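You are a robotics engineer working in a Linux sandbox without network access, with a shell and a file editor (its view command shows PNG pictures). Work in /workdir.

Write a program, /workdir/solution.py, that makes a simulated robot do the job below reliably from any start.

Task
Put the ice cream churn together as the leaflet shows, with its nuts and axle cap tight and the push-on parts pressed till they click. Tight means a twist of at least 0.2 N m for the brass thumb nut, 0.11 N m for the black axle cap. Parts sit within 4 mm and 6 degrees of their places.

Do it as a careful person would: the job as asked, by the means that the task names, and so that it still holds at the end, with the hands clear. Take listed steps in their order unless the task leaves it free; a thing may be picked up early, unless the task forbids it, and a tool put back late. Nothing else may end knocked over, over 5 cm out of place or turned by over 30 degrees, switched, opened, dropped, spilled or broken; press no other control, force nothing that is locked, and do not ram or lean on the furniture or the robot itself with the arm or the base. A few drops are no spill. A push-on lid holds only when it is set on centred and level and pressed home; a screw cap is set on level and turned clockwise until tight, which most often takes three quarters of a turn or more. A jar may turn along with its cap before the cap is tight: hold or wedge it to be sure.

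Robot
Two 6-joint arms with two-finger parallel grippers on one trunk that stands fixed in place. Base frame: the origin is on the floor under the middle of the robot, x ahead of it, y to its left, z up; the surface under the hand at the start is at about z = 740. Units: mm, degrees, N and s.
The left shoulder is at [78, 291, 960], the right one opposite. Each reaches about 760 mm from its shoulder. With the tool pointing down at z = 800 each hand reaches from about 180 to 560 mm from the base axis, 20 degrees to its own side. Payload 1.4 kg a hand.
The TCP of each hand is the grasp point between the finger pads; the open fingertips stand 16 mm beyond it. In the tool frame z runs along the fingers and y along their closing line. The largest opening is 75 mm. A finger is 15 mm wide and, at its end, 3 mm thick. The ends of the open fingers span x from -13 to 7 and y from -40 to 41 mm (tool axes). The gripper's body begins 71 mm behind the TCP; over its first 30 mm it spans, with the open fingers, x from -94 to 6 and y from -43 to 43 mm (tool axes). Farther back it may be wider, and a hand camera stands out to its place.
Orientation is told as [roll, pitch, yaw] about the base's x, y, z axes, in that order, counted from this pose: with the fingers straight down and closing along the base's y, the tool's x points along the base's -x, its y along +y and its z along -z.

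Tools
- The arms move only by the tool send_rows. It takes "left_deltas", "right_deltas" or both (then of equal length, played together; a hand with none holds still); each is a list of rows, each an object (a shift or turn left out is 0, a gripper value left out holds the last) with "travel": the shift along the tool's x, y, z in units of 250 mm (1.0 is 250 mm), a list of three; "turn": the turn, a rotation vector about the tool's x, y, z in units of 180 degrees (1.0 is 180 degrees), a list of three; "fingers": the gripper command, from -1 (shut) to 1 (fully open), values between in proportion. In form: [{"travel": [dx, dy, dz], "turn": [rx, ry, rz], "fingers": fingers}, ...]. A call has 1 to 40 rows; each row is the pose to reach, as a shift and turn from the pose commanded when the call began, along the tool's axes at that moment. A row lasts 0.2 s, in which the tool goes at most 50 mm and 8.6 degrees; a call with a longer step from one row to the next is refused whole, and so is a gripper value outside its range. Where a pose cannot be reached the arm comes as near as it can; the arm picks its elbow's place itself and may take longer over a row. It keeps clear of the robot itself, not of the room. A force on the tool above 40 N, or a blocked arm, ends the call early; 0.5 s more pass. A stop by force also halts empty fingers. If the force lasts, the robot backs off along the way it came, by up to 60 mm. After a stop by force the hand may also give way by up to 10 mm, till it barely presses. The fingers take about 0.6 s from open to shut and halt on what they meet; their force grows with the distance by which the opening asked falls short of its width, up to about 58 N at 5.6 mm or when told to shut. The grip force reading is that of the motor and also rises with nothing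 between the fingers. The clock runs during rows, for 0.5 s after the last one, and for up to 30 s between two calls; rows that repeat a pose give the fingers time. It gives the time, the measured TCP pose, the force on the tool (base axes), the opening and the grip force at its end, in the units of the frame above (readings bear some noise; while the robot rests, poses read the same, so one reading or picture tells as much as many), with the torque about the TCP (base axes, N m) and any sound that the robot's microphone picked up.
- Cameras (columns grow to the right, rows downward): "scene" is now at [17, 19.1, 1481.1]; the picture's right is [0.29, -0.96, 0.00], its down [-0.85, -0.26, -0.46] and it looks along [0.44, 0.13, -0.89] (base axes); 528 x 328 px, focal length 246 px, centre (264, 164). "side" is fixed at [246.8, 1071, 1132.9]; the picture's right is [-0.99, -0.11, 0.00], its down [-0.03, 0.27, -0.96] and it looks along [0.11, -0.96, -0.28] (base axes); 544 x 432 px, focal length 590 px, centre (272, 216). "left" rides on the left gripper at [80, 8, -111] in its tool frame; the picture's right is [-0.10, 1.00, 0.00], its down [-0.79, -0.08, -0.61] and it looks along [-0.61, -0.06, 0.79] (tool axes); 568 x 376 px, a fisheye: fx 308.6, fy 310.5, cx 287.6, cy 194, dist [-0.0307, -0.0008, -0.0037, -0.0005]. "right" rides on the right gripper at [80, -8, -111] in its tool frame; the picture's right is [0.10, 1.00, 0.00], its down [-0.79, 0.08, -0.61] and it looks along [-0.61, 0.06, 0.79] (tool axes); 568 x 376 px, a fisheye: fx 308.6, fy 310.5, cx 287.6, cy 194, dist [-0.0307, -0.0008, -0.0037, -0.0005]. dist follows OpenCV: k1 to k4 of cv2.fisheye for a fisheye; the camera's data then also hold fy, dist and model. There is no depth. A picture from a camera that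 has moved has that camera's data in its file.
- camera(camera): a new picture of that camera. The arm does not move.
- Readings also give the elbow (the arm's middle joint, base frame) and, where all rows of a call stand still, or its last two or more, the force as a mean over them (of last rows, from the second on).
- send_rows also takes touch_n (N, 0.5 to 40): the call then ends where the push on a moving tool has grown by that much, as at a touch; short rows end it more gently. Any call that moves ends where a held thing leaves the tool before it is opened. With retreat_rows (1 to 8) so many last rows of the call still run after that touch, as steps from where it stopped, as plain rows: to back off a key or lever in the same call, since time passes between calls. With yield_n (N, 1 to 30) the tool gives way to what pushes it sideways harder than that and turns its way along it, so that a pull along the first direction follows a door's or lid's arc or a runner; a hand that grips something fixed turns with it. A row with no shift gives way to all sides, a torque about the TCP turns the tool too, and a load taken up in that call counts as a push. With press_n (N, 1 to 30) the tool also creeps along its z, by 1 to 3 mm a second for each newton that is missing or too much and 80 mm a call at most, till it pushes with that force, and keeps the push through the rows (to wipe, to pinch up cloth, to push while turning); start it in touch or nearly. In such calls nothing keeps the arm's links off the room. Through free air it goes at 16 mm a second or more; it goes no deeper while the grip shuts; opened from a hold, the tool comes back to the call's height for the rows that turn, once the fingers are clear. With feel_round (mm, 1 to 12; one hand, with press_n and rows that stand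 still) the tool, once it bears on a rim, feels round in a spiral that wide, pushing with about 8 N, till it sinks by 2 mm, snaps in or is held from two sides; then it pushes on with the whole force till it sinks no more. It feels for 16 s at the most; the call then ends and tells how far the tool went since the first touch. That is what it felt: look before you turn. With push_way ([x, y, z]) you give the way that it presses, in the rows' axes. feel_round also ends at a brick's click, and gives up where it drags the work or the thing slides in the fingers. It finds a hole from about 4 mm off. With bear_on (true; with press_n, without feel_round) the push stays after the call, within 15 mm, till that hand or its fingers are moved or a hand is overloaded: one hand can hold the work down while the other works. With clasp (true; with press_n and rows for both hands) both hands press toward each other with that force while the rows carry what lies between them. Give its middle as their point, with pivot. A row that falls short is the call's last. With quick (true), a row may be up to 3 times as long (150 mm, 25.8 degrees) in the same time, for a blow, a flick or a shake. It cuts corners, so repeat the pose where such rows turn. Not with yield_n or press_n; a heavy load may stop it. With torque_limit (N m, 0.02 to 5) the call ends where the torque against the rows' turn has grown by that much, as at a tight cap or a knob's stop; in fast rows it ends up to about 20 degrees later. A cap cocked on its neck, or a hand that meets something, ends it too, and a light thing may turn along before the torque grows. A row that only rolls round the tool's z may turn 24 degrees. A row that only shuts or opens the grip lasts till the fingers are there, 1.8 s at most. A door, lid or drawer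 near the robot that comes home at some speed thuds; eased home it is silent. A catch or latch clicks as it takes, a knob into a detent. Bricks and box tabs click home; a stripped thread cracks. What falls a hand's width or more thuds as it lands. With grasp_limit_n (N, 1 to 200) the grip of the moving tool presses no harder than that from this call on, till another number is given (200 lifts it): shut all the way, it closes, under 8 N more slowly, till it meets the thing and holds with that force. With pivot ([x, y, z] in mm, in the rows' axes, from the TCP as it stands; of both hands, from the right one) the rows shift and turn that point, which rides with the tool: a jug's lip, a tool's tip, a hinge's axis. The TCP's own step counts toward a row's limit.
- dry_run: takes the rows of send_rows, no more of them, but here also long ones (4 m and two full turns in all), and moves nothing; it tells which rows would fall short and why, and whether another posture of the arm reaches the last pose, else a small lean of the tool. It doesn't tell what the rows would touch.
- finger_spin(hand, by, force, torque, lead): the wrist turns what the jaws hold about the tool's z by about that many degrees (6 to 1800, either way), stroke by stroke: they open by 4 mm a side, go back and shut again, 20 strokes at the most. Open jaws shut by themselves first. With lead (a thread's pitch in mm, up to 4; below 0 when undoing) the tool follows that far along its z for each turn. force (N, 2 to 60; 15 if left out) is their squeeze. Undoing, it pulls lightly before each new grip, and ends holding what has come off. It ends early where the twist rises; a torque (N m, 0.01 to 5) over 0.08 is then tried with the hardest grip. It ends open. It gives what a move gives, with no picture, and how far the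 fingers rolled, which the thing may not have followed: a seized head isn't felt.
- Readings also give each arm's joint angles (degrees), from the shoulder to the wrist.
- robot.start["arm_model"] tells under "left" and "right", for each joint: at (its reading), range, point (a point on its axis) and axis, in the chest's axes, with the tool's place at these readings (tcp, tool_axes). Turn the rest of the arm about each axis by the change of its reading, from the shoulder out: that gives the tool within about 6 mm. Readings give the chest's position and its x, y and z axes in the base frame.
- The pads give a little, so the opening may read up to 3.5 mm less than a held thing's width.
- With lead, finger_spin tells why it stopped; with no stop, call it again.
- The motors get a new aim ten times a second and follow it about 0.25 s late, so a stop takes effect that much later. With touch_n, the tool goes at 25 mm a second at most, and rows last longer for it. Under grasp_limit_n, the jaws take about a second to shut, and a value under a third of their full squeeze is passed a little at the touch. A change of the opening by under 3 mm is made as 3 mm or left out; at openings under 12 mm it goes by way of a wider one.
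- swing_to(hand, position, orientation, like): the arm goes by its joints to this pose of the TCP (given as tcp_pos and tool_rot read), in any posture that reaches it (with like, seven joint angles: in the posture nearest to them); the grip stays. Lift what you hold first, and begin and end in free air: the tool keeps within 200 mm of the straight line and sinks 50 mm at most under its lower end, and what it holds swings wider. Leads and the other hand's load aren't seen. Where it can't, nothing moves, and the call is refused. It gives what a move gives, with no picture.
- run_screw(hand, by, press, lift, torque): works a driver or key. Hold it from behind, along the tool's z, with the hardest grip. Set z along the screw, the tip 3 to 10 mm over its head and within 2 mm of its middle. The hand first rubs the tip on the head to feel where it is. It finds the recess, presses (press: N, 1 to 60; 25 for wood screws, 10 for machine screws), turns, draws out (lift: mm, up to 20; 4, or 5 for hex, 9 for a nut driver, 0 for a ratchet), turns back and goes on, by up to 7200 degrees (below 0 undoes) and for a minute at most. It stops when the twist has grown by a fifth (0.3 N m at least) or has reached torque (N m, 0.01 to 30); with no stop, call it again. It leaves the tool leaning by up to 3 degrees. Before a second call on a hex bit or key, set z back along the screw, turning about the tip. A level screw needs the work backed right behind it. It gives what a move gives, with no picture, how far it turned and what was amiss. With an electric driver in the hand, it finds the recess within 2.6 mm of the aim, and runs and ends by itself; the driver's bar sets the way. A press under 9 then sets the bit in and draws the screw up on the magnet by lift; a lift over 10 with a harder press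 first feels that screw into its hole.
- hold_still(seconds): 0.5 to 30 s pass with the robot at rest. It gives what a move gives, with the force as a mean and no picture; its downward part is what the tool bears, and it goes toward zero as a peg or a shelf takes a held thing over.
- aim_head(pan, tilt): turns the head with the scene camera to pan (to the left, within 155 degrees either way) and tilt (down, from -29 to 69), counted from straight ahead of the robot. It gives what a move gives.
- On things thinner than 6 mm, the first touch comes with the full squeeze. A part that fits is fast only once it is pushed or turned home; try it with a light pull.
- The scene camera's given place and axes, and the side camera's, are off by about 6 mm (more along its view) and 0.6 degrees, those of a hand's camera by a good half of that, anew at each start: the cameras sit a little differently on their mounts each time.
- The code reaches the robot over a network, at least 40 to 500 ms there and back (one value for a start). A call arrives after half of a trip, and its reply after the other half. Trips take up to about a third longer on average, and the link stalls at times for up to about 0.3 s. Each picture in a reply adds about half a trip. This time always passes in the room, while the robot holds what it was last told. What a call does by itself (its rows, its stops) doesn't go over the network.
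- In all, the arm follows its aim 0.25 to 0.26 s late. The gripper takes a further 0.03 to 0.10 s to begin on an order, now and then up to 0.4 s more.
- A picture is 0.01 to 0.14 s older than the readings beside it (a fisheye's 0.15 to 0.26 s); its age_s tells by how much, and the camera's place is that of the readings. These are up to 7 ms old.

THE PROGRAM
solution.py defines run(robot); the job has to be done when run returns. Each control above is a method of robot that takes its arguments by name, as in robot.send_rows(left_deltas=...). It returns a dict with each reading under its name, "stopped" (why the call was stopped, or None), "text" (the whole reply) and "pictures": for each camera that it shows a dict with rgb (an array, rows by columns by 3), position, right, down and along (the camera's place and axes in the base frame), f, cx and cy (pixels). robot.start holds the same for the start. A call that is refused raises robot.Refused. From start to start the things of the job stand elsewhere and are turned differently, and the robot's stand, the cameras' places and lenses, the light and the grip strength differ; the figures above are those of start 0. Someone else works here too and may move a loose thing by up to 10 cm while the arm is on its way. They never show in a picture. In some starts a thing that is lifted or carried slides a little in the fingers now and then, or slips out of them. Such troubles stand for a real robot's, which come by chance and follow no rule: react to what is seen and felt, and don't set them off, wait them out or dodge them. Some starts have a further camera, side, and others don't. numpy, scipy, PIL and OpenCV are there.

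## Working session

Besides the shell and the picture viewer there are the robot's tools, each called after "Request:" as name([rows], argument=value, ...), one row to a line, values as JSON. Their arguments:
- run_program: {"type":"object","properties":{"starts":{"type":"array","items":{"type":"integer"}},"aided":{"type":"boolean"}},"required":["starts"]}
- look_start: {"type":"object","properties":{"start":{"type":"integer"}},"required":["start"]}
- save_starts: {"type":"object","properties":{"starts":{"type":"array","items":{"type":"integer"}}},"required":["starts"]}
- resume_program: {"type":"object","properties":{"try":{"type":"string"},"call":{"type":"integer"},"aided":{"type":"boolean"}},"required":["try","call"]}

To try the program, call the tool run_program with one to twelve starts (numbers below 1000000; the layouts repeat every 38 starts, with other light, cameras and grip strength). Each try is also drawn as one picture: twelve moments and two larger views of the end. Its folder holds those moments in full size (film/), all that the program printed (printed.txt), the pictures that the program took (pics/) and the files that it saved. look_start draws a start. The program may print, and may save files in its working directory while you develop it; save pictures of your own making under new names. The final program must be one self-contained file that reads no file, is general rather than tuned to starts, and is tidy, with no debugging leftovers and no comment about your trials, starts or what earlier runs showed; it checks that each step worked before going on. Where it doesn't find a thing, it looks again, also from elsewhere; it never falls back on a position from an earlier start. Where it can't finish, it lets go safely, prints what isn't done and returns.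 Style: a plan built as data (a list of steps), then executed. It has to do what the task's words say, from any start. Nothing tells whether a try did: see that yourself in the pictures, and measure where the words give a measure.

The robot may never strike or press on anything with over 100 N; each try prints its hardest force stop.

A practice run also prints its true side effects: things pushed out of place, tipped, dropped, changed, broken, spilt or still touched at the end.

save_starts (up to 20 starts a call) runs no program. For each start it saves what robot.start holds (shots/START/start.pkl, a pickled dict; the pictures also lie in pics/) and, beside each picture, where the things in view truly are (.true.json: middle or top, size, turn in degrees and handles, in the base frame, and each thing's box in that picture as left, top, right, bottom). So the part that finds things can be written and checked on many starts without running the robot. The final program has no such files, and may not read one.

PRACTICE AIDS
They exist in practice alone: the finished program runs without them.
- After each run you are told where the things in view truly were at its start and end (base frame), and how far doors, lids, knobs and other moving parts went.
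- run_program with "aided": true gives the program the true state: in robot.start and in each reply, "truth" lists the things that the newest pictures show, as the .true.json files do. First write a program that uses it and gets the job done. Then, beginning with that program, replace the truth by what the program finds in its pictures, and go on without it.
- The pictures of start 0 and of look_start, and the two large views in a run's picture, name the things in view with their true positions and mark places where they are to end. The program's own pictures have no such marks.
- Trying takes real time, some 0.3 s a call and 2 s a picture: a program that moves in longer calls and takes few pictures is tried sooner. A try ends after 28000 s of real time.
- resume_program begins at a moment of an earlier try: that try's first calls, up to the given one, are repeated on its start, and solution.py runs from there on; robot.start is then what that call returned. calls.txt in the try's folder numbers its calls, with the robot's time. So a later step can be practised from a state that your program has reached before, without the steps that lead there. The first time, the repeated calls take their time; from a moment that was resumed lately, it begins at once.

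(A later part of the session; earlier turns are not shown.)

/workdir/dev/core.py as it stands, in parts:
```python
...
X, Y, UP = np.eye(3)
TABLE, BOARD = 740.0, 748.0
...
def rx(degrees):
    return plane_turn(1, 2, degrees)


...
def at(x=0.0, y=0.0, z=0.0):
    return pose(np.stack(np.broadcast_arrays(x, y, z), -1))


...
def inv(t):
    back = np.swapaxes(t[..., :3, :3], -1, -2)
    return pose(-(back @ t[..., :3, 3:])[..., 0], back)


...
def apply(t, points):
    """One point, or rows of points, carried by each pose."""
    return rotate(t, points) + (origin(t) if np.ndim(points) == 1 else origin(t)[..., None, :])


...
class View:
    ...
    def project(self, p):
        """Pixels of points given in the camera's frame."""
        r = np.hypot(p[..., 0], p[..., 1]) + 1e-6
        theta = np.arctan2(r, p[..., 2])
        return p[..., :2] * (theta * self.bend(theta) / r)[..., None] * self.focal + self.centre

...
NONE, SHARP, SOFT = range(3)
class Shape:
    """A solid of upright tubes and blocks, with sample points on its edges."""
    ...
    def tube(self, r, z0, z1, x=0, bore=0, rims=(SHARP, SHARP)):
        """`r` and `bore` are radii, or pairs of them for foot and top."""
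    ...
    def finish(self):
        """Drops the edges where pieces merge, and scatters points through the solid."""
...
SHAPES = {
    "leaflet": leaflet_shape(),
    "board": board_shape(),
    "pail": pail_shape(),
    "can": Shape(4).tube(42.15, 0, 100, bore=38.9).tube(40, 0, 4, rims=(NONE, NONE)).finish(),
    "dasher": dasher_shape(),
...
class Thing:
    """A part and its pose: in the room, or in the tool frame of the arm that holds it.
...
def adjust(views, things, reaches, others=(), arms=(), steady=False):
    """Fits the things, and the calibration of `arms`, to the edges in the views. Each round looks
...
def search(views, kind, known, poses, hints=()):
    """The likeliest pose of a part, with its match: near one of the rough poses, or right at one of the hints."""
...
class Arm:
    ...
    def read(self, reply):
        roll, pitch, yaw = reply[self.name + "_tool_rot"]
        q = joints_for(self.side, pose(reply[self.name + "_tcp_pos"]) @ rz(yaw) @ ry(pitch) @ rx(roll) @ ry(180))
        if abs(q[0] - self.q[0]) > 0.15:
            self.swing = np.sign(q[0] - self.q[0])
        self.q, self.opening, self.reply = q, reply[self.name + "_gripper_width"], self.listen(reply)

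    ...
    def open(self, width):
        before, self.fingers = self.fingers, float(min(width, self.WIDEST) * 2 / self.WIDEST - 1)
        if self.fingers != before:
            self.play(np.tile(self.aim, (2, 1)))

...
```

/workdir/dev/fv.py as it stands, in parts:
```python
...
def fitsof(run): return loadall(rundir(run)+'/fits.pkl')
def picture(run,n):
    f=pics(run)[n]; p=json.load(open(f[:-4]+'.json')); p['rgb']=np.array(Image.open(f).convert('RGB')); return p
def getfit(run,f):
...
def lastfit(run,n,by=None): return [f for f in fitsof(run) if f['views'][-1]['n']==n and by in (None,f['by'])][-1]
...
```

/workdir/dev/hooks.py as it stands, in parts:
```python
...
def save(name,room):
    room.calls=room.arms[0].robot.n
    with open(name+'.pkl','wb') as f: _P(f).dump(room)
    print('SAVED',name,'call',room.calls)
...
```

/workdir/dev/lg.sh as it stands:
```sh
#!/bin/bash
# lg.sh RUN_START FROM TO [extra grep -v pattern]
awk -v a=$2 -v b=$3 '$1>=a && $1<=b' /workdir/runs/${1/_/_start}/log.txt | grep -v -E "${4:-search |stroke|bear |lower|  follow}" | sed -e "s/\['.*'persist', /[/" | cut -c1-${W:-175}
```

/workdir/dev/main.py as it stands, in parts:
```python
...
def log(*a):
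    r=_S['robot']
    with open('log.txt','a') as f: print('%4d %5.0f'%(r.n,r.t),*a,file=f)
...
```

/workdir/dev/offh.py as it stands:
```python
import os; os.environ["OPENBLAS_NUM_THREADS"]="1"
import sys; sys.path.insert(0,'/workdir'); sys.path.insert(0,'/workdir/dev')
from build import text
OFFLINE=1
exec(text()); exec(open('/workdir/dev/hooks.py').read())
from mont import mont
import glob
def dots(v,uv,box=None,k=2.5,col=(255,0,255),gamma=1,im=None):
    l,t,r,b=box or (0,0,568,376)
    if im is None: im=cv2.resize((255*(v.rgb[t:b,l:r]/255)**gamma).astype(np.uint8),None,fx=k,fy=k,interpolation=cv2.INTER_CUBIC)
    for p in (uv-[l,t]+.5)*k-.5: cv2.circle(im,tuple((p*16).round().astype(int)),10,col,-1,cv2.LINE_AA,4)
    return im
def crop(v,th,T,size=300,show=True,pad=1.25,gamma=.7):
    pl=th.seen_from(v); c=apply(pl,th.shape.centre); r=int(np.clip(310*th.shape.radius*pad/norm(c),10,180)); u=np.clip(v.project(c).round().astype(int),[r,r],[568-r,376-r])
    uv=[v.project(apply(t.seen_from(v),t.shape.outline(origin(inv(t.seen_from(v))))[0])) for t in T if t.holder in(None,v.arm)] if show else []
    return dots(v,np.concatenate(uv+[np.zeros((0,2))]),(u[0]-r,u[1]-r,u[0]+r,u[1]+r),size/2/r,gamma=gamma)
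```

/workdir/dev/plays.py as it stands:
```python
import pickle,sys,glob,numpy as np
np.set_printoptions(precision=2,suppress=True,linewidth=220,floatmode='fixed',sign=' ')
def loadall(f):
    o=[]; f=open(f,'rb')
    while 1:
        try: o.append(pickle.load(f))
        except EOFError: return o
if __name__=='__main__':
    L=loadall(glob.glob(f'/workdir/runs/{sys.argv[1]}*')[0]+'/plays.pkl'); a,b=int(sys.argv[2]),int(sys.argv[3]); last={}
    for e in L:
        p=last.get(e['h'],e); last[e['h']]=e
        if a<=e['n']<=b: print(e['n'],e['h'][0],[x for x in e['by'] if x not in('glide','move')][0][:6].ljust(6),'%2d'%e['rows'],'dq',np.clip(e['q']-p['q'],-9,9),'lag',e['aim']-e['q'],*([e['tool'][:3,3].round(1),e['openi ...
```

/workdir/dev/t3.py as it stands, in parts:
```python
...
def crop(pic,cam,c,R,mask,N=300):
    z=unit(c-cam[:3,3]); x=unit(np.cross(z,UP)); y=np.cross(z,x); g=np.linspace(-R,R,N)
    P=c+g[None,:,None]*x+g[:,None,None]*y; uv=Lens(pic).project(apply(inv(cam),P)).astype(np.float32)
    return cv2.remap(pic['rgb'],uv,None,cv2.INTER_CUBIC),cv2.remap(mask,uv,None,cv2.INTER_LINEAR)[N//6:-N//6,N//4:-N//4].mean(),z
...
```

```bash
cd /workdir && grep -n "crank\|trouble\|drag" runs/045_start124/log.txt | grep -v "search" | cut -c1-190 | sed -e "s/\['.*'persist', /[/" | head -50; ls runs/045_start124/*.pkl | tr '\n' ' '
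```

```text
18:  57    93    crank (451.5 -180.4 760.4 y-90 t0.2 m0.54) T(450 -178 760 y0 t0)
31:  57    93  drag to [445.48  23.94 740.2 ] -160.0
42: 104   220 !! trouble the left arm was stopped: stopped in row 10 (left hand): the held thing left the tool; the commanded pose is now the measured one ['pick', 'lift', 'rise', 'lead', 'g
69: 182   353    True crank (451.2 -180.4 760.9 y-90 t0.7 m0.54) T(450 -178 760 y0 t0)
160: 403   797 !! trouble the right arm was stopped: stopped in row 7 (right hand): the held thing left the tool; the commanded pose is now the measured one ['approach', 'go', 'move', 'lead'
289: 880  1763 == 9 crank cpu 91
294: 886  1774  inspect crank (451.0 -180.1 762.0 y-90 t1.4 m0.43) T(450 -178 760 y0 t0)
296: 893  1789  hold crank (450.8 -180.2 762.0 y-90 t1.9 m0.45) T(454 -178 760 y9 t0) lock 0.43 off [-1.34  0.52  1.54] 26.7
298: 895  1792 == fit crank cpu 93
300: 898  1797 !! trouble the right arm was stopped: stopped in row 13 (right hand): the held thing left the tool; the commanded pose is now the measured one ['approach', 'go', 'move', 'lead
302: 899  1800  release crank (464.1 -134.3 845.4 y-27 t20.2 m0.28) T(438 -141 761 y-1 t90)
304: 909  1817 == 9 crank cpu 95
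312: 921  1840  inspect crank (438.8 -142.5 762.5 y-1 t89.0 m0.36) T(438 -141 761 y-1 t90)
322: 983  1948  inspect crank (438.9 -142.3 762.2 y-1 t89.0 m0.34) T(438 -141 761 y-1 t90)
328: 989  1961  inspect crank (438.6 -142.4 762.9 y-1 t88.2 m0.33) T(438 -141 761 y-1 t90)
334: 995  1974  inspect crank (438.5 -142.5 762.7 y-1 t89.1 m0.32) T(438 -141 761 y-1 t90)
340:1001  1985  inspect crank (438.4 -142.2 762.1 y-1 t90.1 m0.30) T(438 -141 761 y-1 t90)
346:1007  1998  inspect crank (438.1 -142.8 762.8 y-2 t89.3 m0.35) T(438 -141 761 y-1 t90)
348:1007  1998 !! trouble no hand can take the crank to its place ['carry_out', 'fetch']
352:1015  2014 == 9 crank cpu 121
357:1021  2027  inspect crank (438.7 -142.5 762.1 y-1 t88.8 m0.35) T(438 -141 761 y-1 t90)
363:1027  2040  inspect crank (438.3 -142.9 762.8 y-1 t86.6 m0.33) T(438 -141 761 y-1 t90)
369:1033  2052  inspect crank (438.6 -142.5 762.4 y-1 t88.7 m0.32) T(438 -141 761 y-1 t90)
375:1039  2065  inspect crank (438.5 -142.3 762.4 y-1 t89.5 m0.36) T(438 -141 761 y-1 t90)
381:1045  2079  inspect crank (438.4 -142.2 762.4 y-1 t88.5 m0.33) T(438 -141 761 y-1 t90)
387:1051  2095  inspect crank (438.8 -142.6 762.5 y-1 t87.4 m0.33) T(438 -141 761 y-1 t90)
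389:1051  2095 !! trouble no hand can take the crank to its place ['carry_out', 'fetch']
393:1059  2109 == 9 crank cpu 142
398:1065  2124  inspect crank (438.2 -142.7 763.0 y-1 t87.0 m0.29) T(438 -141 761 y-1 t90)
404:1071  2138  inspect crank (438.7 -143.0 762.5 y-2 t87.5 m0.36) T(438 -141 761 y-1 t90)
410:1077  2152  inspect crank (438.6 -141.9 761.9 y-1 t89.1 m0.37) T(438 -141 761 y-1 t90)
416:1083  2167  inspect crank (438.3 -142.3 762.5 y-1 t89.6 m0.36) T(438 -141 761 y-1 t90)
422:1090  2184  inspect crank (438.5 -142.8 762.3 y-1 t89.0 m0.38) T(438 -141 761 y-1 t90)
428:1096  2196  inspect crank (438.7 -142.2 762.8 y-1 t89.1 m0.38) T(438 -141 761 y-1 t90)
430:1096  2196 !! trouble no hand can take the crank to its place ['carry_out', 'fetch']
434:1104  2213 == 9 crank cpu 164
439:1110  2225  inspect crank (438.5 -142.4 762.2 y-1 t89.5 m0.33) T(438 -141 761 y-1 t90)
445:1116  2238  inspect crank (438.3 -142.9 762.8 y-1 t88.5 m0.37) T(438 -141 761 y-1 t90)
451:1122  2251  inspect crank (438.9 -129.0 761.9 y178 t89.0 m0.36) T(438 -141 761 y-1 t90)
457:1128  2263  inspect crank (439.9 -142.6 762.3 y-1 t88.4 m0.37) T(438 -141 761 y-1 t90)
463:1134  2275  inspect crank (438.5 -142.3 762.9 y-1 t88.0 m0.35) T(438 -141 761 y-1 t90)
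469:1140  2288  inspect crank (438.7 -142.3 762.7 y-1 t86.8 m0.30) T(438 -141 761 y-1 t90)
471:1140  2288 !! trouble no hand can take the crank to its place ['carry_out', 'fetch']
475:1148  2302 == 9 crank cpu 184
480:1154  2316  inspect crank (438.6 -142.2 762.5 y-1 t89.6 m0.40) T(438 -141 761 y-1 t90)
486:1160  2330  inspect crank (438.4 -142.3 762.7 y-1 t87.9 m0.37) T(438 -141 761 y-1 t90)
492:1168  2349  inspect crank (438.2 -142.5 762.7 y-1 t86.3 m0.35) T(438 -141 761 y-1 t90)
498:1174  2364  inspect crank (438.3 -142.7 763.2 y-1 t86.1 m0.38) T(438 -141 761 y-1 t90)
504:1180  2376  inspect crank (438.9 -142.5 762.9 y-1 t86.4 m0.37) T(438 -141 761 y-1 t90)
510:1186  2387  inspect crank (438.4 -142.7 762.9 y-1 t86.3 m0.28) T(438 -141 761 y-1 t90)
runs/045_start124/fits.pkl runs/045_start124/plays.pkl runs/045_start124/s1015.pkl runs/045_start124/s1059.pkl runs/045_start124/s1104.pkl runs/045_start124/s1148.pkl runs/045_start124/s116.pkl runs/045_start124/s198.pkl runs/045_start124/s235.pkl runs/045_start124/s249.pkl runs/045_start124/s286.pkl runs/045_start124/s304.pkl runs/045_start124/s342.pkl runs/045_start124/s356.pkl runs/045_start124/s385.pkl runs/045_start124/s400.pkl runs/045_start124/s414.pkl runs/045_start124/s429.pkl runs/045_start124/s57.pkl runs/045_start124/s574.pkl runs/045_start124/s590.pkl runs/045_start124/s739.pkl runs/045_start124/s758.pkl runs/045_start124/s784.pkl runs/045_start124/s801.pkl runs/045_start124/s829.pkl runs/045_start124/s843.pkl runs/045_start124/s880.pkl runs/045_start124/s895.pkl runs/045_start124/s909.pkl 
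```

View /workdir/runs/045_start124/film.png

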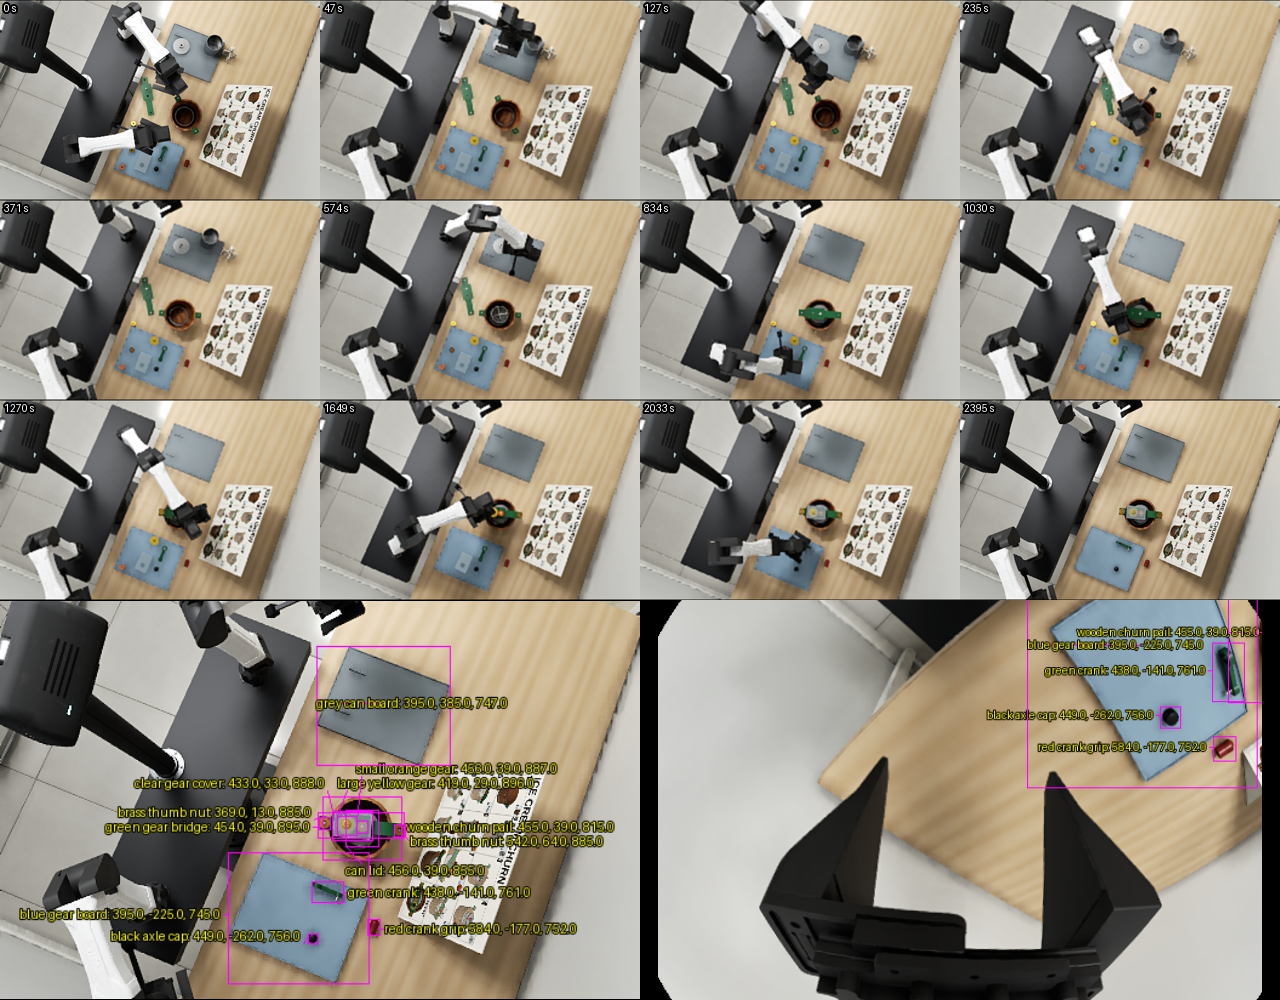

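```bash
cd /workdir && python3 - <<'E'
import glob,re
n=0
for f in sorted(glob.glob('runs/0[2-4]*/log.txt')):
    L=open(f).read().split('\n'); n+=1
    for i,l in enumerate(L):
        if '!! trouble' in l and ('left the tool' in l or 'slipped' in l):
            kind=[re.search(r'== \d+ (.*) cpu',x).group(1) for x in L[:i] if re.search(r'== \d+ (.*) cpu',x)]
            if not kind: continue
            kind=kind[-1]
            nxt=[x for x in L[i+1:i+40] if (' inspect '+kind in x or ' release '+kind in x)]
            prv=[x for x in L[:i] if ' hold '+kind in x]
            T=lambda x:' '.join(re.findall(r'T\(([^)]*)\)',x))
            where=re.findall(r"'(\w+)'",l)
            print(f.split('/')[1].replace('start',''),l.split()[0],kind,[w for w in where if w in('lift','approach','poke','lower','put_down','drag','follow')],'|',T(prv[-1]) if prv else '','->',' / '.join(T(x) for x in nxt[:2]))
print(n)
E
```

```text
031_5 988 can ['approach', 'follow'] | 468 511 798 y-83 t1 -> 349 47 907 y-136 t2 / 347 49 800 y-130 t0
032_24 577 lid ['approach'] | 464 234 751 y-30 t0 -> 436 165 751 y-45 t0 / 436 165 751 y-45 t0
032_34 715 cover [] | 456 -328 758 y-83 t0 -> 457 -329 757 y-82 t0 / 457 -329 757 y-82 t0
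034_22 112 can ['approach'] | 690 383 790 y-27 t0 -> 621 490 790 y-6 t0 / 621 490 790 y-6 t0
034_22 308 lid [] | 411 267 759 y-90 t0 -> 410 268 759 y-90 t0 / 410 268 759 y-90 t0
034_27 942 cover [] | 465 -336 758 y-98 t0 -> 464 -336 757 y-99 t0
034_7 795 crank [] | 450 -113 761 y-4 t0 -> 448 -110 760 y-6 t0 / 448 -110 760 y-6 t0
035_22 266 bridge ['approach'] | 320 266 780 y-90 t0 -> 374 198 775 y-54 t1 / 374 198 775 y-54 t1
035_28 111 can ['approach'] | 648 470 790 y-145 t0 -> 628 443 790 y-153 t0 / 628 443 790 y-153 t0
035_28 339 dasher ['approach', 'follow'] | 503 504 818 y-92 t1 -> 474 356 810 y-25 t2 / 477 358 810 y-25 t0
035_28 742 nut ['approach'] | 237 43 748 y-98 t0 -> 413 234 885 y-130 t0 / 413 234 885 y-130 t0
035_3 211 lid [] | 407 285 759 y93 t0 -> 407 286 759 y93 t0 / 407 286 759 y93 t0
035_3 464 nut [] | 456 -175 756 y-71 t2 -> 285 -306 750 y-108 t25 / 309 -37 893 y-176 t0
035_3 683 small gear [] | 324 -243 753 y10 t0 -> 324 -244 753 y17 t0 / 324 -244 753 y17 t0
036_10 219 lid [] | 330 395 759 y31 t0 -> 332 394 759 y29 t0 / 332 394 759 y29 t0
036_10 825 crank ['put_down'] | 451 -178 760 y8 t0 -> 470 -214 760 y-4 t0 / 470 -214 760 y-4 t0
036_52 263 bridge ['approach'] | 369 570 780 y-111 t0 -> 472 258 765 y-125 t0 / 472 258 765 y-125 t0
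036_56 106 can ['approach'] | 602 408 798 y-110 t1 -> 599 345 799 y-91 t2 / 599 345 799 y-91 t2
037_84 84 can ['drag'] |  -> 724 469 790 y-33 t0 / 362 669 790 y50 t0
038_116 769 crank ['approach'] | 500 -129 761 y0 t0 -> 504 -107 760 y-12 t0 / 504 -107 760 y-12 t0
045_122 83 can ['drag'] |  -> 724 468 790 y-33 t0 / 346 664 790 y71 t0
045_124 104 can ['lift'] | 485 447 798 y-89 t0 -> 455 471 799 y-89 t2 / 455 471 799 y-89 t2
045_124 403 nut ['approach'] | 295 -220 755 y-90 t0 -> 351 -188 755 y-67 t180 / 351 -188 755 y-67 t180
045_124 898 crank ['approach'] | 454 -178 760 y9 t0 -> 438 -141 761 y-1 t90 / 438 -141 761 y-1 t90
91
```

```bash
cd /workdir && sed -n '/^SHAPES/,/^}/p' src/d_shape.py; cat src/g_arm.py
```

```text
SHAPES = {
    "leaflet": leaflet_shape(),
    "board": board_shape(),
    "pail": pail_shape(),
    "can": Shape(4).tube(42.15, 0, 100, bore=38.9).tube(40, 0, 4, rims=(NONE, NONE)).finish(),
    "dasher": dasher_shape(),
    "lid": Shape(3).tube(45.1, 0, 9, rims=(NONE, SHARP)).tube(12.9, 9, 22, bore=4.9).finish(),
    "bridge": bridge_shape(),
    "nut": Shape(2).tube(13.15, 4.6, 16.6, bore=4.2).tube(9, 0, 4.6, bore=4.2, rims=(NONE, NONE)).finish(),
    "large gear": gear_shape(23, 4.3, [(10.3, 10, 17), (7.5, 17, 28)]),
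    "small gear": gear_shape(13, 4.1),
    "cover": cover_shape(),
    "crank": crank_shape(),
    "grip": grip_shape(),
    "cap": Shape(2).tube(11.8, 0, 11.8, rims=(SOFT, SOFT)).tube((11.8, 4), 11.8, 15.5, rims=(NONE, SOFT)).finish(),
}


# ---------------------------------------------------------------- moving an arm

WEIGHTS = {"can": 1.6, "dasher": 0.5, "lid": 0.5, "bridge": 1.0}


class Trouble(Exception):
    """A step did not go as planned."""


# The other two come up where a search or a fit is left with nothing to work on.
MISHAPS = (Trouble, ValueError, IndexError)


class Arm:
    """Drives one arm by its joints, making up for their softness and friction."""

    STIFFNESS = np.radians([80, 80, 80, 10, 10, 10])
    FRICTION = np.array([0.25, 0.8, 0.45, 0.45, 0.4, 0.4])
    PARKED = np.array([-45, -15, 110, 80, 90, 0.0])
    SHOULDER = np.eye(6)[1]
    WIDEST = 75.0

    def __init__(self, robot, name, pair):
        self.robot, self.name, self.side, self.pair = robot, name, SIDES[name], pair
        self.q, self.swing, self.held, self.fingers, self.clicks = np.zeros(6), 0, None, 1.0, 0
        self.base = np.array([60, 300 * self.side])
        self.read(robot.start)
        self.aim, self.drift = self.q, np.eye(4)
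        self.lags = np.outer([-1, 1], self.FRICTION)
        picture = self.lens = robot.start["pictures"].get(name) or self.picture()
        u, _, v = np.linalg.svd(np.transpose([picture["right"], picture["down"], picture["along"]]))
        self.calibration = Calibration(self.side, inv(links(self.side, self.q)[-1]) @ pose(picture["position"], u @ v))

    def read(self, reply):
        roll, pitch, yaw = reply[self.name + "_tool_rot"]
        q = joints_for(self.side, pose(reply[self.name + "_tcp_pos"]) @ rz(yaw) @ ry(pitch) @ rx(roll) @ ry(180))
        if abs(q[0] - self.q[0]) > 0.15:
            self.swing = np.sign(q[0] - self.q[0])
        self.q, self.opening, self.reply = q, reply[self.name + "_gripper_width"], self.listen(reply)

    def listen(self, reply):
        self.clicks += any(word in reply["text"].partition("heard:")[2] for word in ("snap", "click"))
        return reply

    @property
    def tool(self):
        """The tool's true pose; `drift` is what the last picture showed it to be off the calibration."""
        return self.drift @ self.calibration.tool(self.q, self.swing)

    def joints(self, tool):
        """What the motors read at a tool pose. Where the arm falls just short of it, the hand leans outward."""
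        tool = inv(self.drift) @ tool
        outward = pose(origin(tool)) @ rz(heading(origin(tool)[..., :2] - self.base))
        q = self.calibration.joints(tool, self.swing)
        for lean in ry(-np.arange(0.5, 6, 0.5)):
            if not (bent := q[..., 2:3] > 29).all():
                q = np.where(bent, q, self.calibration.joints(outward @ lean @ inv(outward) @ tool, self.swing))
        return q

    def margin(self, tools, rise=0):
        """Degrees to the nearest end of a joint's range, at these tool poses and `rise` above them.
        The elbow's last degrees count little, since they add little to the reach."""
        q = np.array([self.calibration.rough_joints(at(z=z) @ tools) for z in {0, rise}])
        return np.fmin(joint_margin(q), 1 + (q[..., 2] - 13.8) ** 2 / 130).min(0)

    def picture(self):
        return self.listen(self.robot.camera(camera=self.name))["pictures"][self.name]

    def look(self):
        return View(self, self.picture())

    def steer_by(self, view):
        self.drift = view.tool @ inv(self.calibration.tool(view.q, view.swing))

    def play(self, aims, **options):
        """Sends one row for each set of joint aims."""
        batch = 10 if options.get("quick") else 20
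        for some in np.split(aims, range(batch, len(aims) - 1, batch)):
            steps = untwist(inv(links(self.side, self.aim)[-1]) @ links(self.side, some)[-1])
            rows = [{"travel": list(s[:3] / 250), "turn": list(s[3:] / 180), "fingers": self.fingers} for s in steps]
            try:
                self.read(self.robot.send_rows(**{self.name + "_deltas": rows}, **options))
            except self.robot.Refused as refusal:
                raise Trouble(f"a move was refused: {refusal}") from refusal
            self.aim = some[-1]
            if self.reply["stopped"] or "out of reach" in self.reply["text"]:
                why = self.reply["stopped"] or "out of reach"
                for arm in self.pair:
                    arm.rebase(self.reply)
                raise Trouble(f"the {self.name} arm was stopped: {why}")

    def rebase(self, reply):
        """Sets the aim to where the arm stands, since a stop of either arm changes the aims of both."""
        with contextlib.suppress(self.robot.Refused):
            self.read(reply)
            self.aim = self.q
            self.read(self.robot.swing_to(hand=self.name, position=reply[self.name + "_tcp_pos"],
                                          orientation=reply[self.name + "_tool_rot"]))

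    def glide(self, aims, speed=1.0, rest=1):
        """Leads the aim through these joint angles at a share of the full speed, then rests some rows."""
        if np.isnan(aims).any():
            raise Trouble("a pose is out of reach")
        aims = np.vstack([self.aim, np.clip(aims, JOINT_RANGE[:, 0] + 0.3, JOINT_RANGE[:, 1] - 0.3)])
        fine = np.vstack([np.linspace(a, b, 12, endpoint=False) for a, b in zip(aims, aims[1:])] + [aims[-1]])
        tools = links(self.side, fine)[-1]
        steps = untwist(inv(tools[:-1]) @ tools[1:])
        gone = np.r_[0, np.cumsum(np.maximum(norm(steps[:, :3]) / 45, norm(steps[:, 3:]) / 8))] / speed
        marks = np.linspace(0, gone[-1], int(gone[-1]) + 2)[1:]
        self.play(np.transpose([np.interp(np.r_[marks, [gone[-1]] * rest], gone, j) for j in fine.T]), quick=speed > 1)

    def lag(self, way):
        """How far the aim has to lead each joint to move it that way (-1, 0 or 1)."""
        lag = self.lags.mean(0) + way * (self.lags[1] - self.lags[0]) / 2
        if self.held:
            lag = lag + self.effort(apply(self.tool, self.held.middle), WEIGHTS.get(self.held.kind, 0.15) * UP)
        return lag

    def lead(self, postures, speed=1.0, rest=1, effort=0):
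        """Takes the joints through these postures."""
        postures = np.vstack([self.q, postures])
        leads = self.lag(np.sign(np.diff(postures, axis=0))) + effort
        self.glide(np.stack([postures[:-1] + leads, postures[1:] + leads], 1).reshape(-1, 6), speed, rest)

    def move(self, postures, speed=1.0, rest=1):
        """Moves through free air, and learns how far the joints trail their aims."""
        before, goal = np.vstack([self.q, postures])[-2:]
        self.lead(postures, speed, rest)
        for lags, way in zip(self.lags, (-1, 1)):
            lags += 0.6 * np.clip(goal - self.q, -0.3, 0.3) * (np.sign(goal - before) == way)

    def line(self, tool):
        """Postures along the straight line to a pose."""
        way = untwist(inv(self.tool) @ tool)
        return self.joints(self.tool @ twist(np.linspace(0, way, int(norm(way) / 12) + 2)[1:]))

    def slide(self, tool, speed=0.3, rest=1):
        self.lead(self.line(tool), speed, rest)

    def settle(self, tool, point, within, raised=0.0, tries=6):
        """Brings a point of the tool frame exactly to where this pose has it, but for `raised`
        degrees of the shoulder. The stiff joints stay where they stick once they are near."""
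        lift = raised * self.SHOULDER
        for _ in range(tries):
            off = self.joints(tool) - self.q - lift
            off[abs(off) < [0.25, 0.15, 0.25, 0.5, 0.5, 0.25]] = 0
            spots = apply(self.drift @ self.calibration.tool(self.q + lift + off + np.eye(3, 6, 3) * [[1], [1], [0]],
                                                             np.sign(off[0]) or self.swing), point)[:, :2]
            slopes, miss = (spots[:2] - spots[2]).T, apply(tool, point)[:2] - spots[2]
            if norm(miss) < within and not off.any():
                break
            trim = np.linalg.solve(slopes.T @ slopes + 0.3 * np.eye(2), slopes.T @ miss)
            off[3:5] += trim * (abs(trim) > within / 8)
            self.move(self.q + off, 0.03)

    def effort(self, point, force, moment=np.zeros(3)):
        """How far the aim has to lead the joints for a force at a point and a moment."""
        return joint_torques(self.side, links(self.side, self.q), point, force, moment) / self.STIFFNESS

    def bear(self, force):
        """Presses what it holds straight down, and eases off in all other directions."""
        effort = self.effort(apply(self.tool, origin(self.held.pose)), -force * UP)
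        self.glide(self.q + self.lag(np.clip(2 * effort, -1, 1)) + effort, 0.1, 2)

    def relax(self, rest=1):
        self.glide(self.q + self.lag(0), 0.2, rest)

    def open(self, width):
        before, self.fingers = self.fingers, float(min(width, self.WIDEST) * 2 / self.WIDEST - 1)
        if self.fingers != before:
            self.play(np.tile(self.aim, (2, 1)))

    def shut(self, force):
        self.fingers = -1.0
        self.play(np.tile(self.aim, (6, 1)), grasp_limit_n=force)


def hand_balls(opening):
    """Balls (x, y, z, radius) in the tool frame that cover fingers, gripper and camera."""
    balls = []
    for z, back, thick, count in [(13, -4.5, 3, 4), (8, -9, 4, 4), (2, -14, 5, 5), (-6, -20, 6.5, 5), (-16, -27, 9, 5),
                                  (-28, -35, 14, 4), (-42, -47, 20, 4), (-58, -68, 26, 4)]:
        balls += [(x, sign * (opening + thick) / 2, z, thick / 2)
                  for x in np.linspace(back, 7 - thick / 2, count) for sign in (-1, 1)]
    balls += [(x, y, -80, 17) for x in (-80, -56, -32, -8) for y in (-40, -20, 0, 20, 40)]
    balls += [(-44, 0, z, 42) for z in (-115, -150, -185)]
    return np.array(balls + [(x, 0, -122, 10) for x in (10, 35, 60)] + [(87, y, -120, 16) for y in (-9, 9)])
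```

```bash
cd /workdir && dev/lg.sh 045_124 403 574 'stroke|bear |lower|  follow' | head -30; grep stroke runs/045_start124/log.txt | awk '$1<574' | tail -2 | cut -c1-200; sed -n '/^class Shape/,/^def leaflet/p' src/d_shape.py | head -110; sed -n '/^def gear_shape/,/^def grip_shape/p' src/d_shape.py
```

```text
 403   797 !! trouble the right arm was stopped: stopped in row 7 (right hand): the held thing left the tool; the commanded pose is now the measured one ['approach', 'go', 'mo
 403   797  recover
 404   800  release nut (330.9 -191.6 810.9 y34 t2.0 m0.39) T(351 -188 755 y-67 t180)
 414   816  churn 0.49 pail (455.2 33.5 815.1 y-162 t0.3 m0.47) T(454 35 815 y18 t0)
 414   816 == 4 nut cpu 70
 414   816  plan right cost 5.7 hold (0, 0, 13) tilt 5 direct
 420   825    search nut 0.35 [ 351. -191.  754.] 1
 420   825  inspect nut (350.6 -191.4 754.3 y10 t0.9 m0.45) T(351 -188 755 y-67 t180)
 420   825  plan right cost 2.7 hold (0, 0, 13) tilt 5 direct
 427   842  hold nut (351.1 -191.1 753.8 y10 t1.2 m0.46) T(351 -188 756 y-67 t178) lock 0.47 off [-0.38  0.5   0.26] 26.1
 429   845  picked [-0.1  0.1  0.3 -0.9 -1.6 -0.1] far 1.2 m 0.34
 429   845 == fit nut cpu 71
 433   856  approach nut (372.5 4.7 912.0 y-132 t1.3 m0.37) T(372 7 915 y151 t179) drift [-0.1 -0.2 -0.2  0.2 -0.2 -0.1] q [  53.   34.   74.   70.   96. -103.]
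 442   874   poke aim [4.2 4.3 0. ] got [ 5.4  4.9 -5.8  0.3] tilt 0.9 m 0.39/0.45 T(366 1 898 y151 t180)
 452   894   poke aim [-0.4  0.1 -0. ] got [  0.8   0.6 -10.5   0.3] tilt 1.7 m 0.40/0.46 T(369 7 893 y151 t180)
 452   894  release nut (369.4 5.1 889.5 y-131 t1.7 m0.40) T(369 7 893 y151 t180)
 455   899  screw left 61 5.0
 564  1111  release None
 574  1125  churn 0.45 pail (454.7 34.2 814.9 y-163 t0.2 m0.56) T(453 35 815 y17 t0) nut (369.1 7.6 888.2 y-162 t0.2 m0.22) T(368 8 885 y145 t180)
 574  1125 == 5 nut cpu 74
 574  1125  plan left cost 3.8 hold (0, 0, 9) tilt 25 direct
 556  1098   stroke 2160 False 25.1 7 5 7 3 3 9 T(368 8 885 y157 t180) T(453 35 815 y17 t0)
 564  1111   stroke 2175 True 25.1 26 35 45 T(368 8 885 y145 t180) T(453 35 815 y17 t0)
class Shape:
    """A solid of upright tubes and blocks, with sample points on its edges."""

    def __init__(self, step):
        self.step, self.tubes, self.blocks = step, [], []
        self.edges, self.soft_edges, self.walls = np.zeros((0, 2, 3)), np.zeros((0, 2, 3)), np.zeros((0, 5))

    def spaced(self, length):
        count = max(1, int(length / self.step + 0.01))
        return (np.arange(count)[:, None] + 0.5) / count

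    def lines(self, *corners):
        corners = np.array(corners, float)
        for a, b in zip(corners, corners[1:]):
            points = a + self.spaced(norm(b - a)) * (b - a)
            self.edges = np.r_[self.edges, np.stack([points, 0 * points + unit(b - a)], 1)]
        return self

    def ring(self, r, z, x=0, rim=SHARP):
        turns = rz(360 * self.spaced(max(2 * np.pi * r, 14 * self.step))[:, 0])
        points = np.stack([r * axis(turns, 0) + [x, 0, z], axis(turns, 1)], 1)
        if rim == SHARP:
            self.edges = np.r_[self.edges, points]
        elif rim == SOFT:
            self.soft_edges = np.r_[self.soft_edges, points]
        return self

    def tube(self, r, z0, z1, x=0, bore=0, rims=(SHARP, SHARP)):
        """`r` and `bore` are radii, or pairs of them for foot and top."""
        r, bore = np.broadcast_to(r, 2), np.broadcast_to(bore, 2)
        self.tubes.append((x, z0, z1, r, bore))
        for radius, z, rim in zip([*r, *bore], (z0, z1) * 2, rims * 2):
            if radius:
                self.ring(radius, z, x, rim)
        height, flare = self.spaced(z1 - z0) * (z1 - z0), (r[1] - r[0]) / (z1 - z0)
        self.walls = np.r_[self.walls, [x, 0, z0, r[0], flare] + height * [0, 0, 1, flare, 0]]
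        return self

    def block(self, *spans):
        low, high = np.sort(spans).T
        self.blocks.append(((low + high) / 2, (high - low) / 2))
        for a, b in itertools.combinations(itertools.product(*spans), 2):
            if np.not_equal(a, b).sum() == 1:
                self.lines(a, b)
        return self

    def finish(self):
        """Drops the edges where pieces merge, and scatters points through the solid."""
        points, along = self.edges[:, :1], self.edges[:, 1:]
        around = np.radians(np.arange(5, 360, 15))[:, None]
        across = unit(np.cross(along, [0.3, 0.5, 0.8]))
        probes = points + 0.3 * (np.cos(around) * across + np.sin(around) * np.cross(along, across))
        filled = (self.distance(probes) < 0).mean(1)
        self.edges = self.edges[(abs(filled - 0.5) > 0.1) & (filled < 0.95)]
        self.hull = np.r_[self.edges[:, 0], self.soft_edges[:, 0],
                          *[self.walls[:, :3] + self.walls[:, 3:4] * way for way in (X, -X, Y, -Y)]]
        low, high = self.hull.min(0), self.hull.max(0)
        self.centre = (low + high) / 2
        self.radius = norm(self.hull - self.centre).max()
        cloud = np.random.default_rng(0).uniform(low, high, (6000, 3))
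        self.core = cloud[self.distance(cloud) < -0.7]
        return self

    def distance(self, p):
        """Distance of points from the solid, negative inside."""
        gaps = [abs(p - centre) - half for centre, half in self.blocks]
        for x, z0, z1, r, bore in self.tubes:
            out, z = np.hypot(p[..., 0] - x, p[..., 1]), p[..., 2]
            wall = out - np.interp(z, (z0, z1), r)
            if bore[0]:
                wall = np.maximum(wall, np.interp(z, (z0, z1), bore) - out)
            gaps.append(np.stack([wall, np.maximum(z0 - z, z - z1)], -1))
        return np.min([norm(np.maximum(g, 0)) + np.minimum(g.max(-1), 0) for g in gaps], 0)

    def hides(self, p, eye, skin=0.15):
        """Whether the solid stands between each point and the eye."""
        way, hidden = eye - p + 1e-6, np.zeros(len(p), bool)
        for centre, half in self.blocks:
            middle, span = (centre - p) / way, (half - skin) / abs(way)
            hidden |= np.maximum((middle - span).max(1), 0) < np.minimum((middle + span).min(1), 1)
        for x, z0, z1, r, bore in self.tubes:
            start = p - x * X
            ends = np.sort(np.clip(([[z0 + skin], [z1 - skin]] - p[:, 2]) / way[:, 2], 0, 1), 0)
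            nearest = np.clip(-dot(start[:, :2], way[:, :2]) / dot(way[:, :2], way[:, :2]), *ends)
            stops = start + np.r_[ends, [nearest]][..., None] * way
            out, z = norm(stops[..., :2]), stops[..., 2]
            through = (out < np.interp(z, (z0, z1), bore) + skin).all(0)
            hidden |= (ends[0] < ends[1]) & (out < np.interp(z, (z0, z1), r) - skin).any(0) & ~through
        return hidden

    def outline(self, eye):
        """Points and directions of the edges and contours that the eye sees."""
        middle, r, flare = self.walls[:, :3], self.walls[:, 3:4], self.walls[:, 4:]
        cosine = (r[:, 0] + flare[:, 0] * (eye - middle)[:, 2]) / (norm((eye - middle)[:, :2]) + 1e-6)
        soft = self.soft_edges[:, 0]
        found = [self.edges, self.soft_edges[self.distance(soft + unit(soft - eye)) > 0.01]]
        for sign in (-1, 1):
            out = axis(rz(heading(eye - middle) + sign * np.degrees(np.arccos(np.clip(cosine, -1, 1)))), 0)
            found.append(np.stack([middle + r * out, unit(flare * out + UP)], 1)[abs(cosine) < 0.95])
        found = np.concatenate(found)
        found = found[abs(dot(found[:, 1], unit(eye - found[:, 0]))) < 0.97]
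        return found[~self.hides(found[:, 0], eye)].transpose(1, 0, 2)


def board_shape():
    """Just the rim of the blue board."""
    s = Shape(30)
    for k in (-1, 1):
        s.block((k * 117, k * 120), (-150, 150), (0, 11)).block((-120, 120), (k * 147, k * 150), (0, 11))
    return s.finish()
def gear_shape(teeth, bore, hubs=()):
    """A gear of module 2: its pitch radius is its number of teeth."""
    tooth = np.array([(-1.6, -2.2, 10), (1.8, -0.6, 10), (1.8, 0.6, 10), (-1.6, 2.2, 10)]) + teeth * X
    corners = apply(rz(np.arange(teeth) * 360 / teeth), tooth).reshape(-1, 3)
    s = Shape(2).tube(teeth - 0.6, 0, 10, bore=bore, rims=(NONE, NONE)).ring(bore, 0).ring(bore, 10)
    s.walls[:, 3] = teeth + 1.6
    for r, z0, z1 in hubs:
        s.tube(r, z0, z1, bore=bore, rims=(NONE, SHARP))
    return s.finish().lines(*corners, corners[0])


def cover_shape():
    s = Shape(3).block((-45, 45), (-30, 30), (0, 19)).finish()
    s.step = 1.5
    return s.ring(11.9, 19, 14)


def crank_shape():
    s = Shape(2.5).tube(14, 0, 10, bore=8.3).block((10, 55), (-6.6, 6.6), (0, 9.5)).tube(11, 0, 9.5, 60)
    return s.tube(3.8, 9.5, 24, 60, rims=(SHARP, NONE)).finish()


def grip_shape():
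```

```bash
cd /workdir && cat dev/hooks.py | head -60; cd dev; python3 - <<'E'
from fv import *
f=lastfit('045_124',420)
print([t for t in f['views'][-1]['truth'] if 'nut' in t['name']][:1])
V,T=getfit('045_124',f)
n=[t for t in T if t.fit][0]
ims=[]
for v in V:
    c=v.project(apply(inv(v.camera),n.middle)).astype(int)
    ims.append(np.array(Image.fromarray(picture('045_124',v.n)['rgb']).crop((c[0]-40,c[1]-40,c[0]+40,c[1]+40)).resize((320,320),Image.BICUBIC)))
f=[f for f in fitsof('045_124') if f['by']=='inspect' and 385<f['views'][-1]['n']<400][0]
V,T=getfit('045_124',f); n=[t for t in T if t.fit][0]
for v in V:
    c=v.project(apply(inv(v.camera),n.middle)).astype(int)
    ims.append(np.array(Image.fromarray(picture('045_124',v.n)['rgb']).crop((c[0]-40,c[1]-40,c[0]+40,c[1]+40)).resize((320,320),Image.BICUBIC)))
Image.fromarray(np.vstack([np.hstack(ims[:3]),np.hstack(ims[3:])])).save('/workdir/v/a.png')
E
```

```text
import pickle,os,sys,time,io
np.set_printoptions(precision=2,suppress=True,linewidth=200,legacy='1.25')
cv2.setNumThreads(0)
class Spy:
    def __init__(s,robot): s.r=robot; s.n=0; s.start=robot.start; s.Refused=robot.Refused; s.truth=robot.start.get('truth')
    def __getattr__(s,k):
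        f=getattr(s.r,k)
        def g(**kw):
            r=f(**kw); s.n+=1
            if r.get('truth'): s.truth=r['truth']
            return r
        return g
_G=globals()
class _P(pickle.Pickler):
    def persistent_id(s,o):
        if isinstance(o,Spy): return ('robot',)
        if isinstance(o,type) and _G.get(o.__name__) is o: return ('g',o.__name__)
        if isinstance(o,Shape): return ('shape',[k for k,v in SHAPES.items() if v is o][0])
def save(name,room):
    room.calls=room.arms[0].robot.n
    with open(name+'.pkl','wb') as f: _P(f).dump(room)
    print('SAVED',name,'call',room.calls)
def restore(path,robot):
    class U(pickle.Unpickler):
        def persistent_load(s,p): return robot if p[0]=='robot' else _G[p[1]] if p[0]=='g' else SHAPES[p[1]]
    room=U(open(path,'rb')).load()
    if robot: robot.n=room.calls
    return room
_play=Arm.play
def _logplay(s,aims,**kw):
    try: return _play(s,aims,**kw)
    finally:
        r=s.reply
        with open('plays.pkl','ab') as f: pickle.dump(dict(n=s.robot.n,h=s.name,rows=len(aims),aim=s.aim,q=s.q,tool=s.tool,by=[sys._getframe(i).f_code.co_name for i in (1,2,3,4)],opening=s.opening,force=r[s.name+'_contact_force'],moment=r[s.name+'_moment'],text=r['text'],lags=s.lags.copy()),f)
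Arm.play=_logplay
_look=Arm.look
def _loglook(s):
    v=_look(s); v.n=s.robot.n; v.truth=s.robot.truth; return v
Arm.look=_loglook
_adjust=adjust
def adjust(views,things,reaches,others=(),arms=(),**kw):
    r=_adjust(views,things,reaches,others,arms,**kw)
    by=sys._getframe(1).f_code.co_name
    if by!='search' and hasattr(views[0],'n') and not _G.get('OFFLINE'):
        with open('fits.pkl','ab') as f: pickle.dump(dict(by=by,views=[dict(n=v.n,h=v.arm.name,q=v.q,swing=v.swing,opening=v.opening,nudge=v.nudge,truth=v.truth,cal=(v.arm.calibration.given_mount,v.arm.calibration.errors)) for v in views],things=[dict(kind=t.kind,pose=t.pose,holder=t.holder and t.holder.name,fit=t in things,farther=t.farther,match=t.match,prior=(t.expected,t.spread,t.frame)) for t in dict.fromkeys([*things,*others])]),f)
    return r
def truth(robot,*words):
    for t in robot.truth or []:
        if any(t['name'].endswith(w) for w in words): print('   T',t['name'],t['centre'],t['yaw'],t['tilt'],t['foot_top_z'])
def sync(room,run,n):
    f=open(f'/workdir/runs/{run}/plays.pkl','rb'); robot=room.arms[0].robot; robot.n=n
    try:
        while 1:
            e=pickle.load(f)
            for a in room.arms:
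                if e['n']<=n and e['h']==a.name: a.aim=e['aim']; a.lags=e['lags']
    except EOFError: pass
    for a in room.arms: a.read(robot.start)
[{'name': 'brass thumb nut', 'centre': [250.0, -94.0, 750.0], 'size': [27.0, 27.0, 15.0], 'yaw': 100.0, 'tilt': 23, 'foot_top_z': [737.0, 763.0]}]
```

View /workdir/v/a.png

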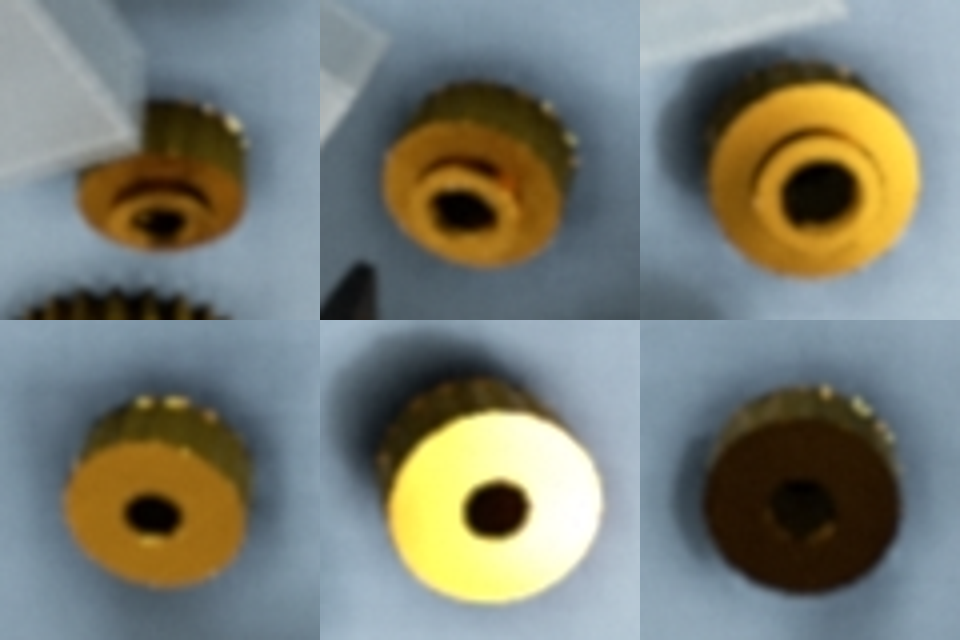

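```bash
cd /workdir/dev; cp -r ../src ../src_old5; python3 - <<'E'
from fv import *
import core
f=lastfit('045_124',420)
V,T=getfit('045_124',f)
n=[t for t in T if t.fit][0]; p0=n.pose; T.remove(n)
R=[]
for r in (7.5,8,8.5):
  for b in (4.4,4.8):
    for z0,z1 in (0,4.6),(1,4.6),(1.6,4.6),(2.2,4.6),(1.6,5.6):
        SHAPES['nut']=Shape(2).tube(13.15,z1,16.6,bore=4.2).tube(r,z0,z1,bore=b,rims=(SHARP,SHARP)).finish()
        t=Thing('nut',p0@at(z=21.2)@rx(180)); adjust(V,[t],(4,3,2,1.5,1.5),T,steady=True)
        R.append((round(t.match,3),r,b,z0,z1,apply(t.pose,16.6*UP).round(1)))
for r in sorted(R,key=lambda r:-r[0])[:8]: print(r)
print([r for r in R if r[3]==0][:6],BOARD,TABLE)
E
grep -h "inspect nut" ../runs/045_*/log.txt | cut -c1-90 | head -12;  grep -h "inspect small" ../runs/045_*/log.txt | cut -c1-90 | head -5
```

```text
(0.447, 7.5, 4.4, 1.6, 5.6, array([ 350.80, -191.40,  750.90]))
(0.445, 8, 4.4, 1.6, 5.6, array([ 350.70, -191.50,  751.10]))
(0.441, 8, 4.8, 1.6, 5.6, array([ 350.70, -191.50,  751.20]))
(0.436, 7.5, 4.8, 1.6, 5.6, array([ 350.70, -191.40,  751.00]))
(0.431, 7.5, 4.4, 1, 4.6, array([ 350.70, -191.40,  750.00]))
(0.415, 8, 4.4, 0, 4.6, array([ 350.90, -191.30,  749.90]))
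(0.413, 8, 4.4, 1, 4.6, array([ 350.60, -191.60,  750.20]))
(0.412, 8, 4.8, 1, 4.6, array([ 350.60, -191.60,  750.30]))
[(0.402, 7.5, 4.4, 0, 4.6, array([ 350.80, -191.20,  749.80])), (0.403, 7.5, 4.8, 0, 4.6, array([ 350.80, -191.20,  749.80])), (0.415, 8, 4.4, 0, 4.6, array([ 350.90, -191.30,  749.90])), (0.408, 8, 4.8, 0, 4.6, array([ 350.80, -191.30,  749.90])), (0.371, 8.5, 4.4, 0, 4.6, array([ 350.80, -191.40,  750.00])), (0.367, 8.5, 4.8, 0, 4.6, array([ 350.80, -191.40,  750.00]))] 748.0 740.0
 362   763  inspect nut (445.5 -342.0 757.4 y-5 t1.4 m0.56) T(448 -339 755 y156 t0)
 537  1133  inspect nut (208.4 -264.5 757.5 y-5 t0.7 m0.58) T(211 -263 755 y-141 t0)
 299   549  inspect nut (235.4 1.0 748.6 y3 t1.3 m0.56) T(236 0 747 y-5 t0)
 455   820  inspect nut (302.4 -40.0 757.2 y-9 t1.1 m0.52) T(303 -40 755 y-140 t0)
 375   824  inspect nut (376.0 -146.1 757.2 y12 t1.7 m0.41) T(376 -146 755 y-81 t0)
 538  1172  inspect nut (384.7 -211.0 757.2 y-2 t0.8 m0.55) T(386 -210 755 y-81 t0)
 294   687  inspect nut (351.5 -135.9 757.0 y-8 t0.4 m0.62) T(353 -136 755 y-10 t0)
 455  1058  inspect nut (347.6 -307.5 757.3 y8 t0.6 m0.58) T(348 -307 755 y-61 t0)
 393   782  inspect nut (294.8 -222.7 758.0 y3 t0.5 m0.54) T(295 -220 755 y-90 t0)
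 420   825  inspect nut (350.6 -191.4 754.3 y10 t0.9 m0.45) T(351 -188 755 y-67 t180)
 581  1142  inspect nut (252.0 -94.2 751.2 y-12 t22.8 m0.66) T(250 -94 750 y100 t23)
 269   501  inspect nut (471.5 -329.6 756.8 y-13 t1.3 m0.50) T(471 -329 755 y-20 t0)
 697  1466  inspect small gear (240.1 -321.0 753.7 y33 t0.2 m0.63) T(243 -319 753 y-86 t0)
 614  1101  inspect small gear (280.4 -246.8 754.2 y-0 t1.5 m0.64) T(283 -245 753 y-147 t0
 712  1539  inspect small gear (363.0 -282.7 754.6 y4 t1.1 m0.61) T(365 -281 753 y134 t0)
 613  1412  inspect small gear (393.3 -180.5 753.4 y36 t1.0 m0.57) T(394 -181 753 y-83 t0)
 747  1497  inspect small gear (282.1 -320.1 754.9 y27 t0.1 m0.62) T(282 -318 753 y19 t0)
```

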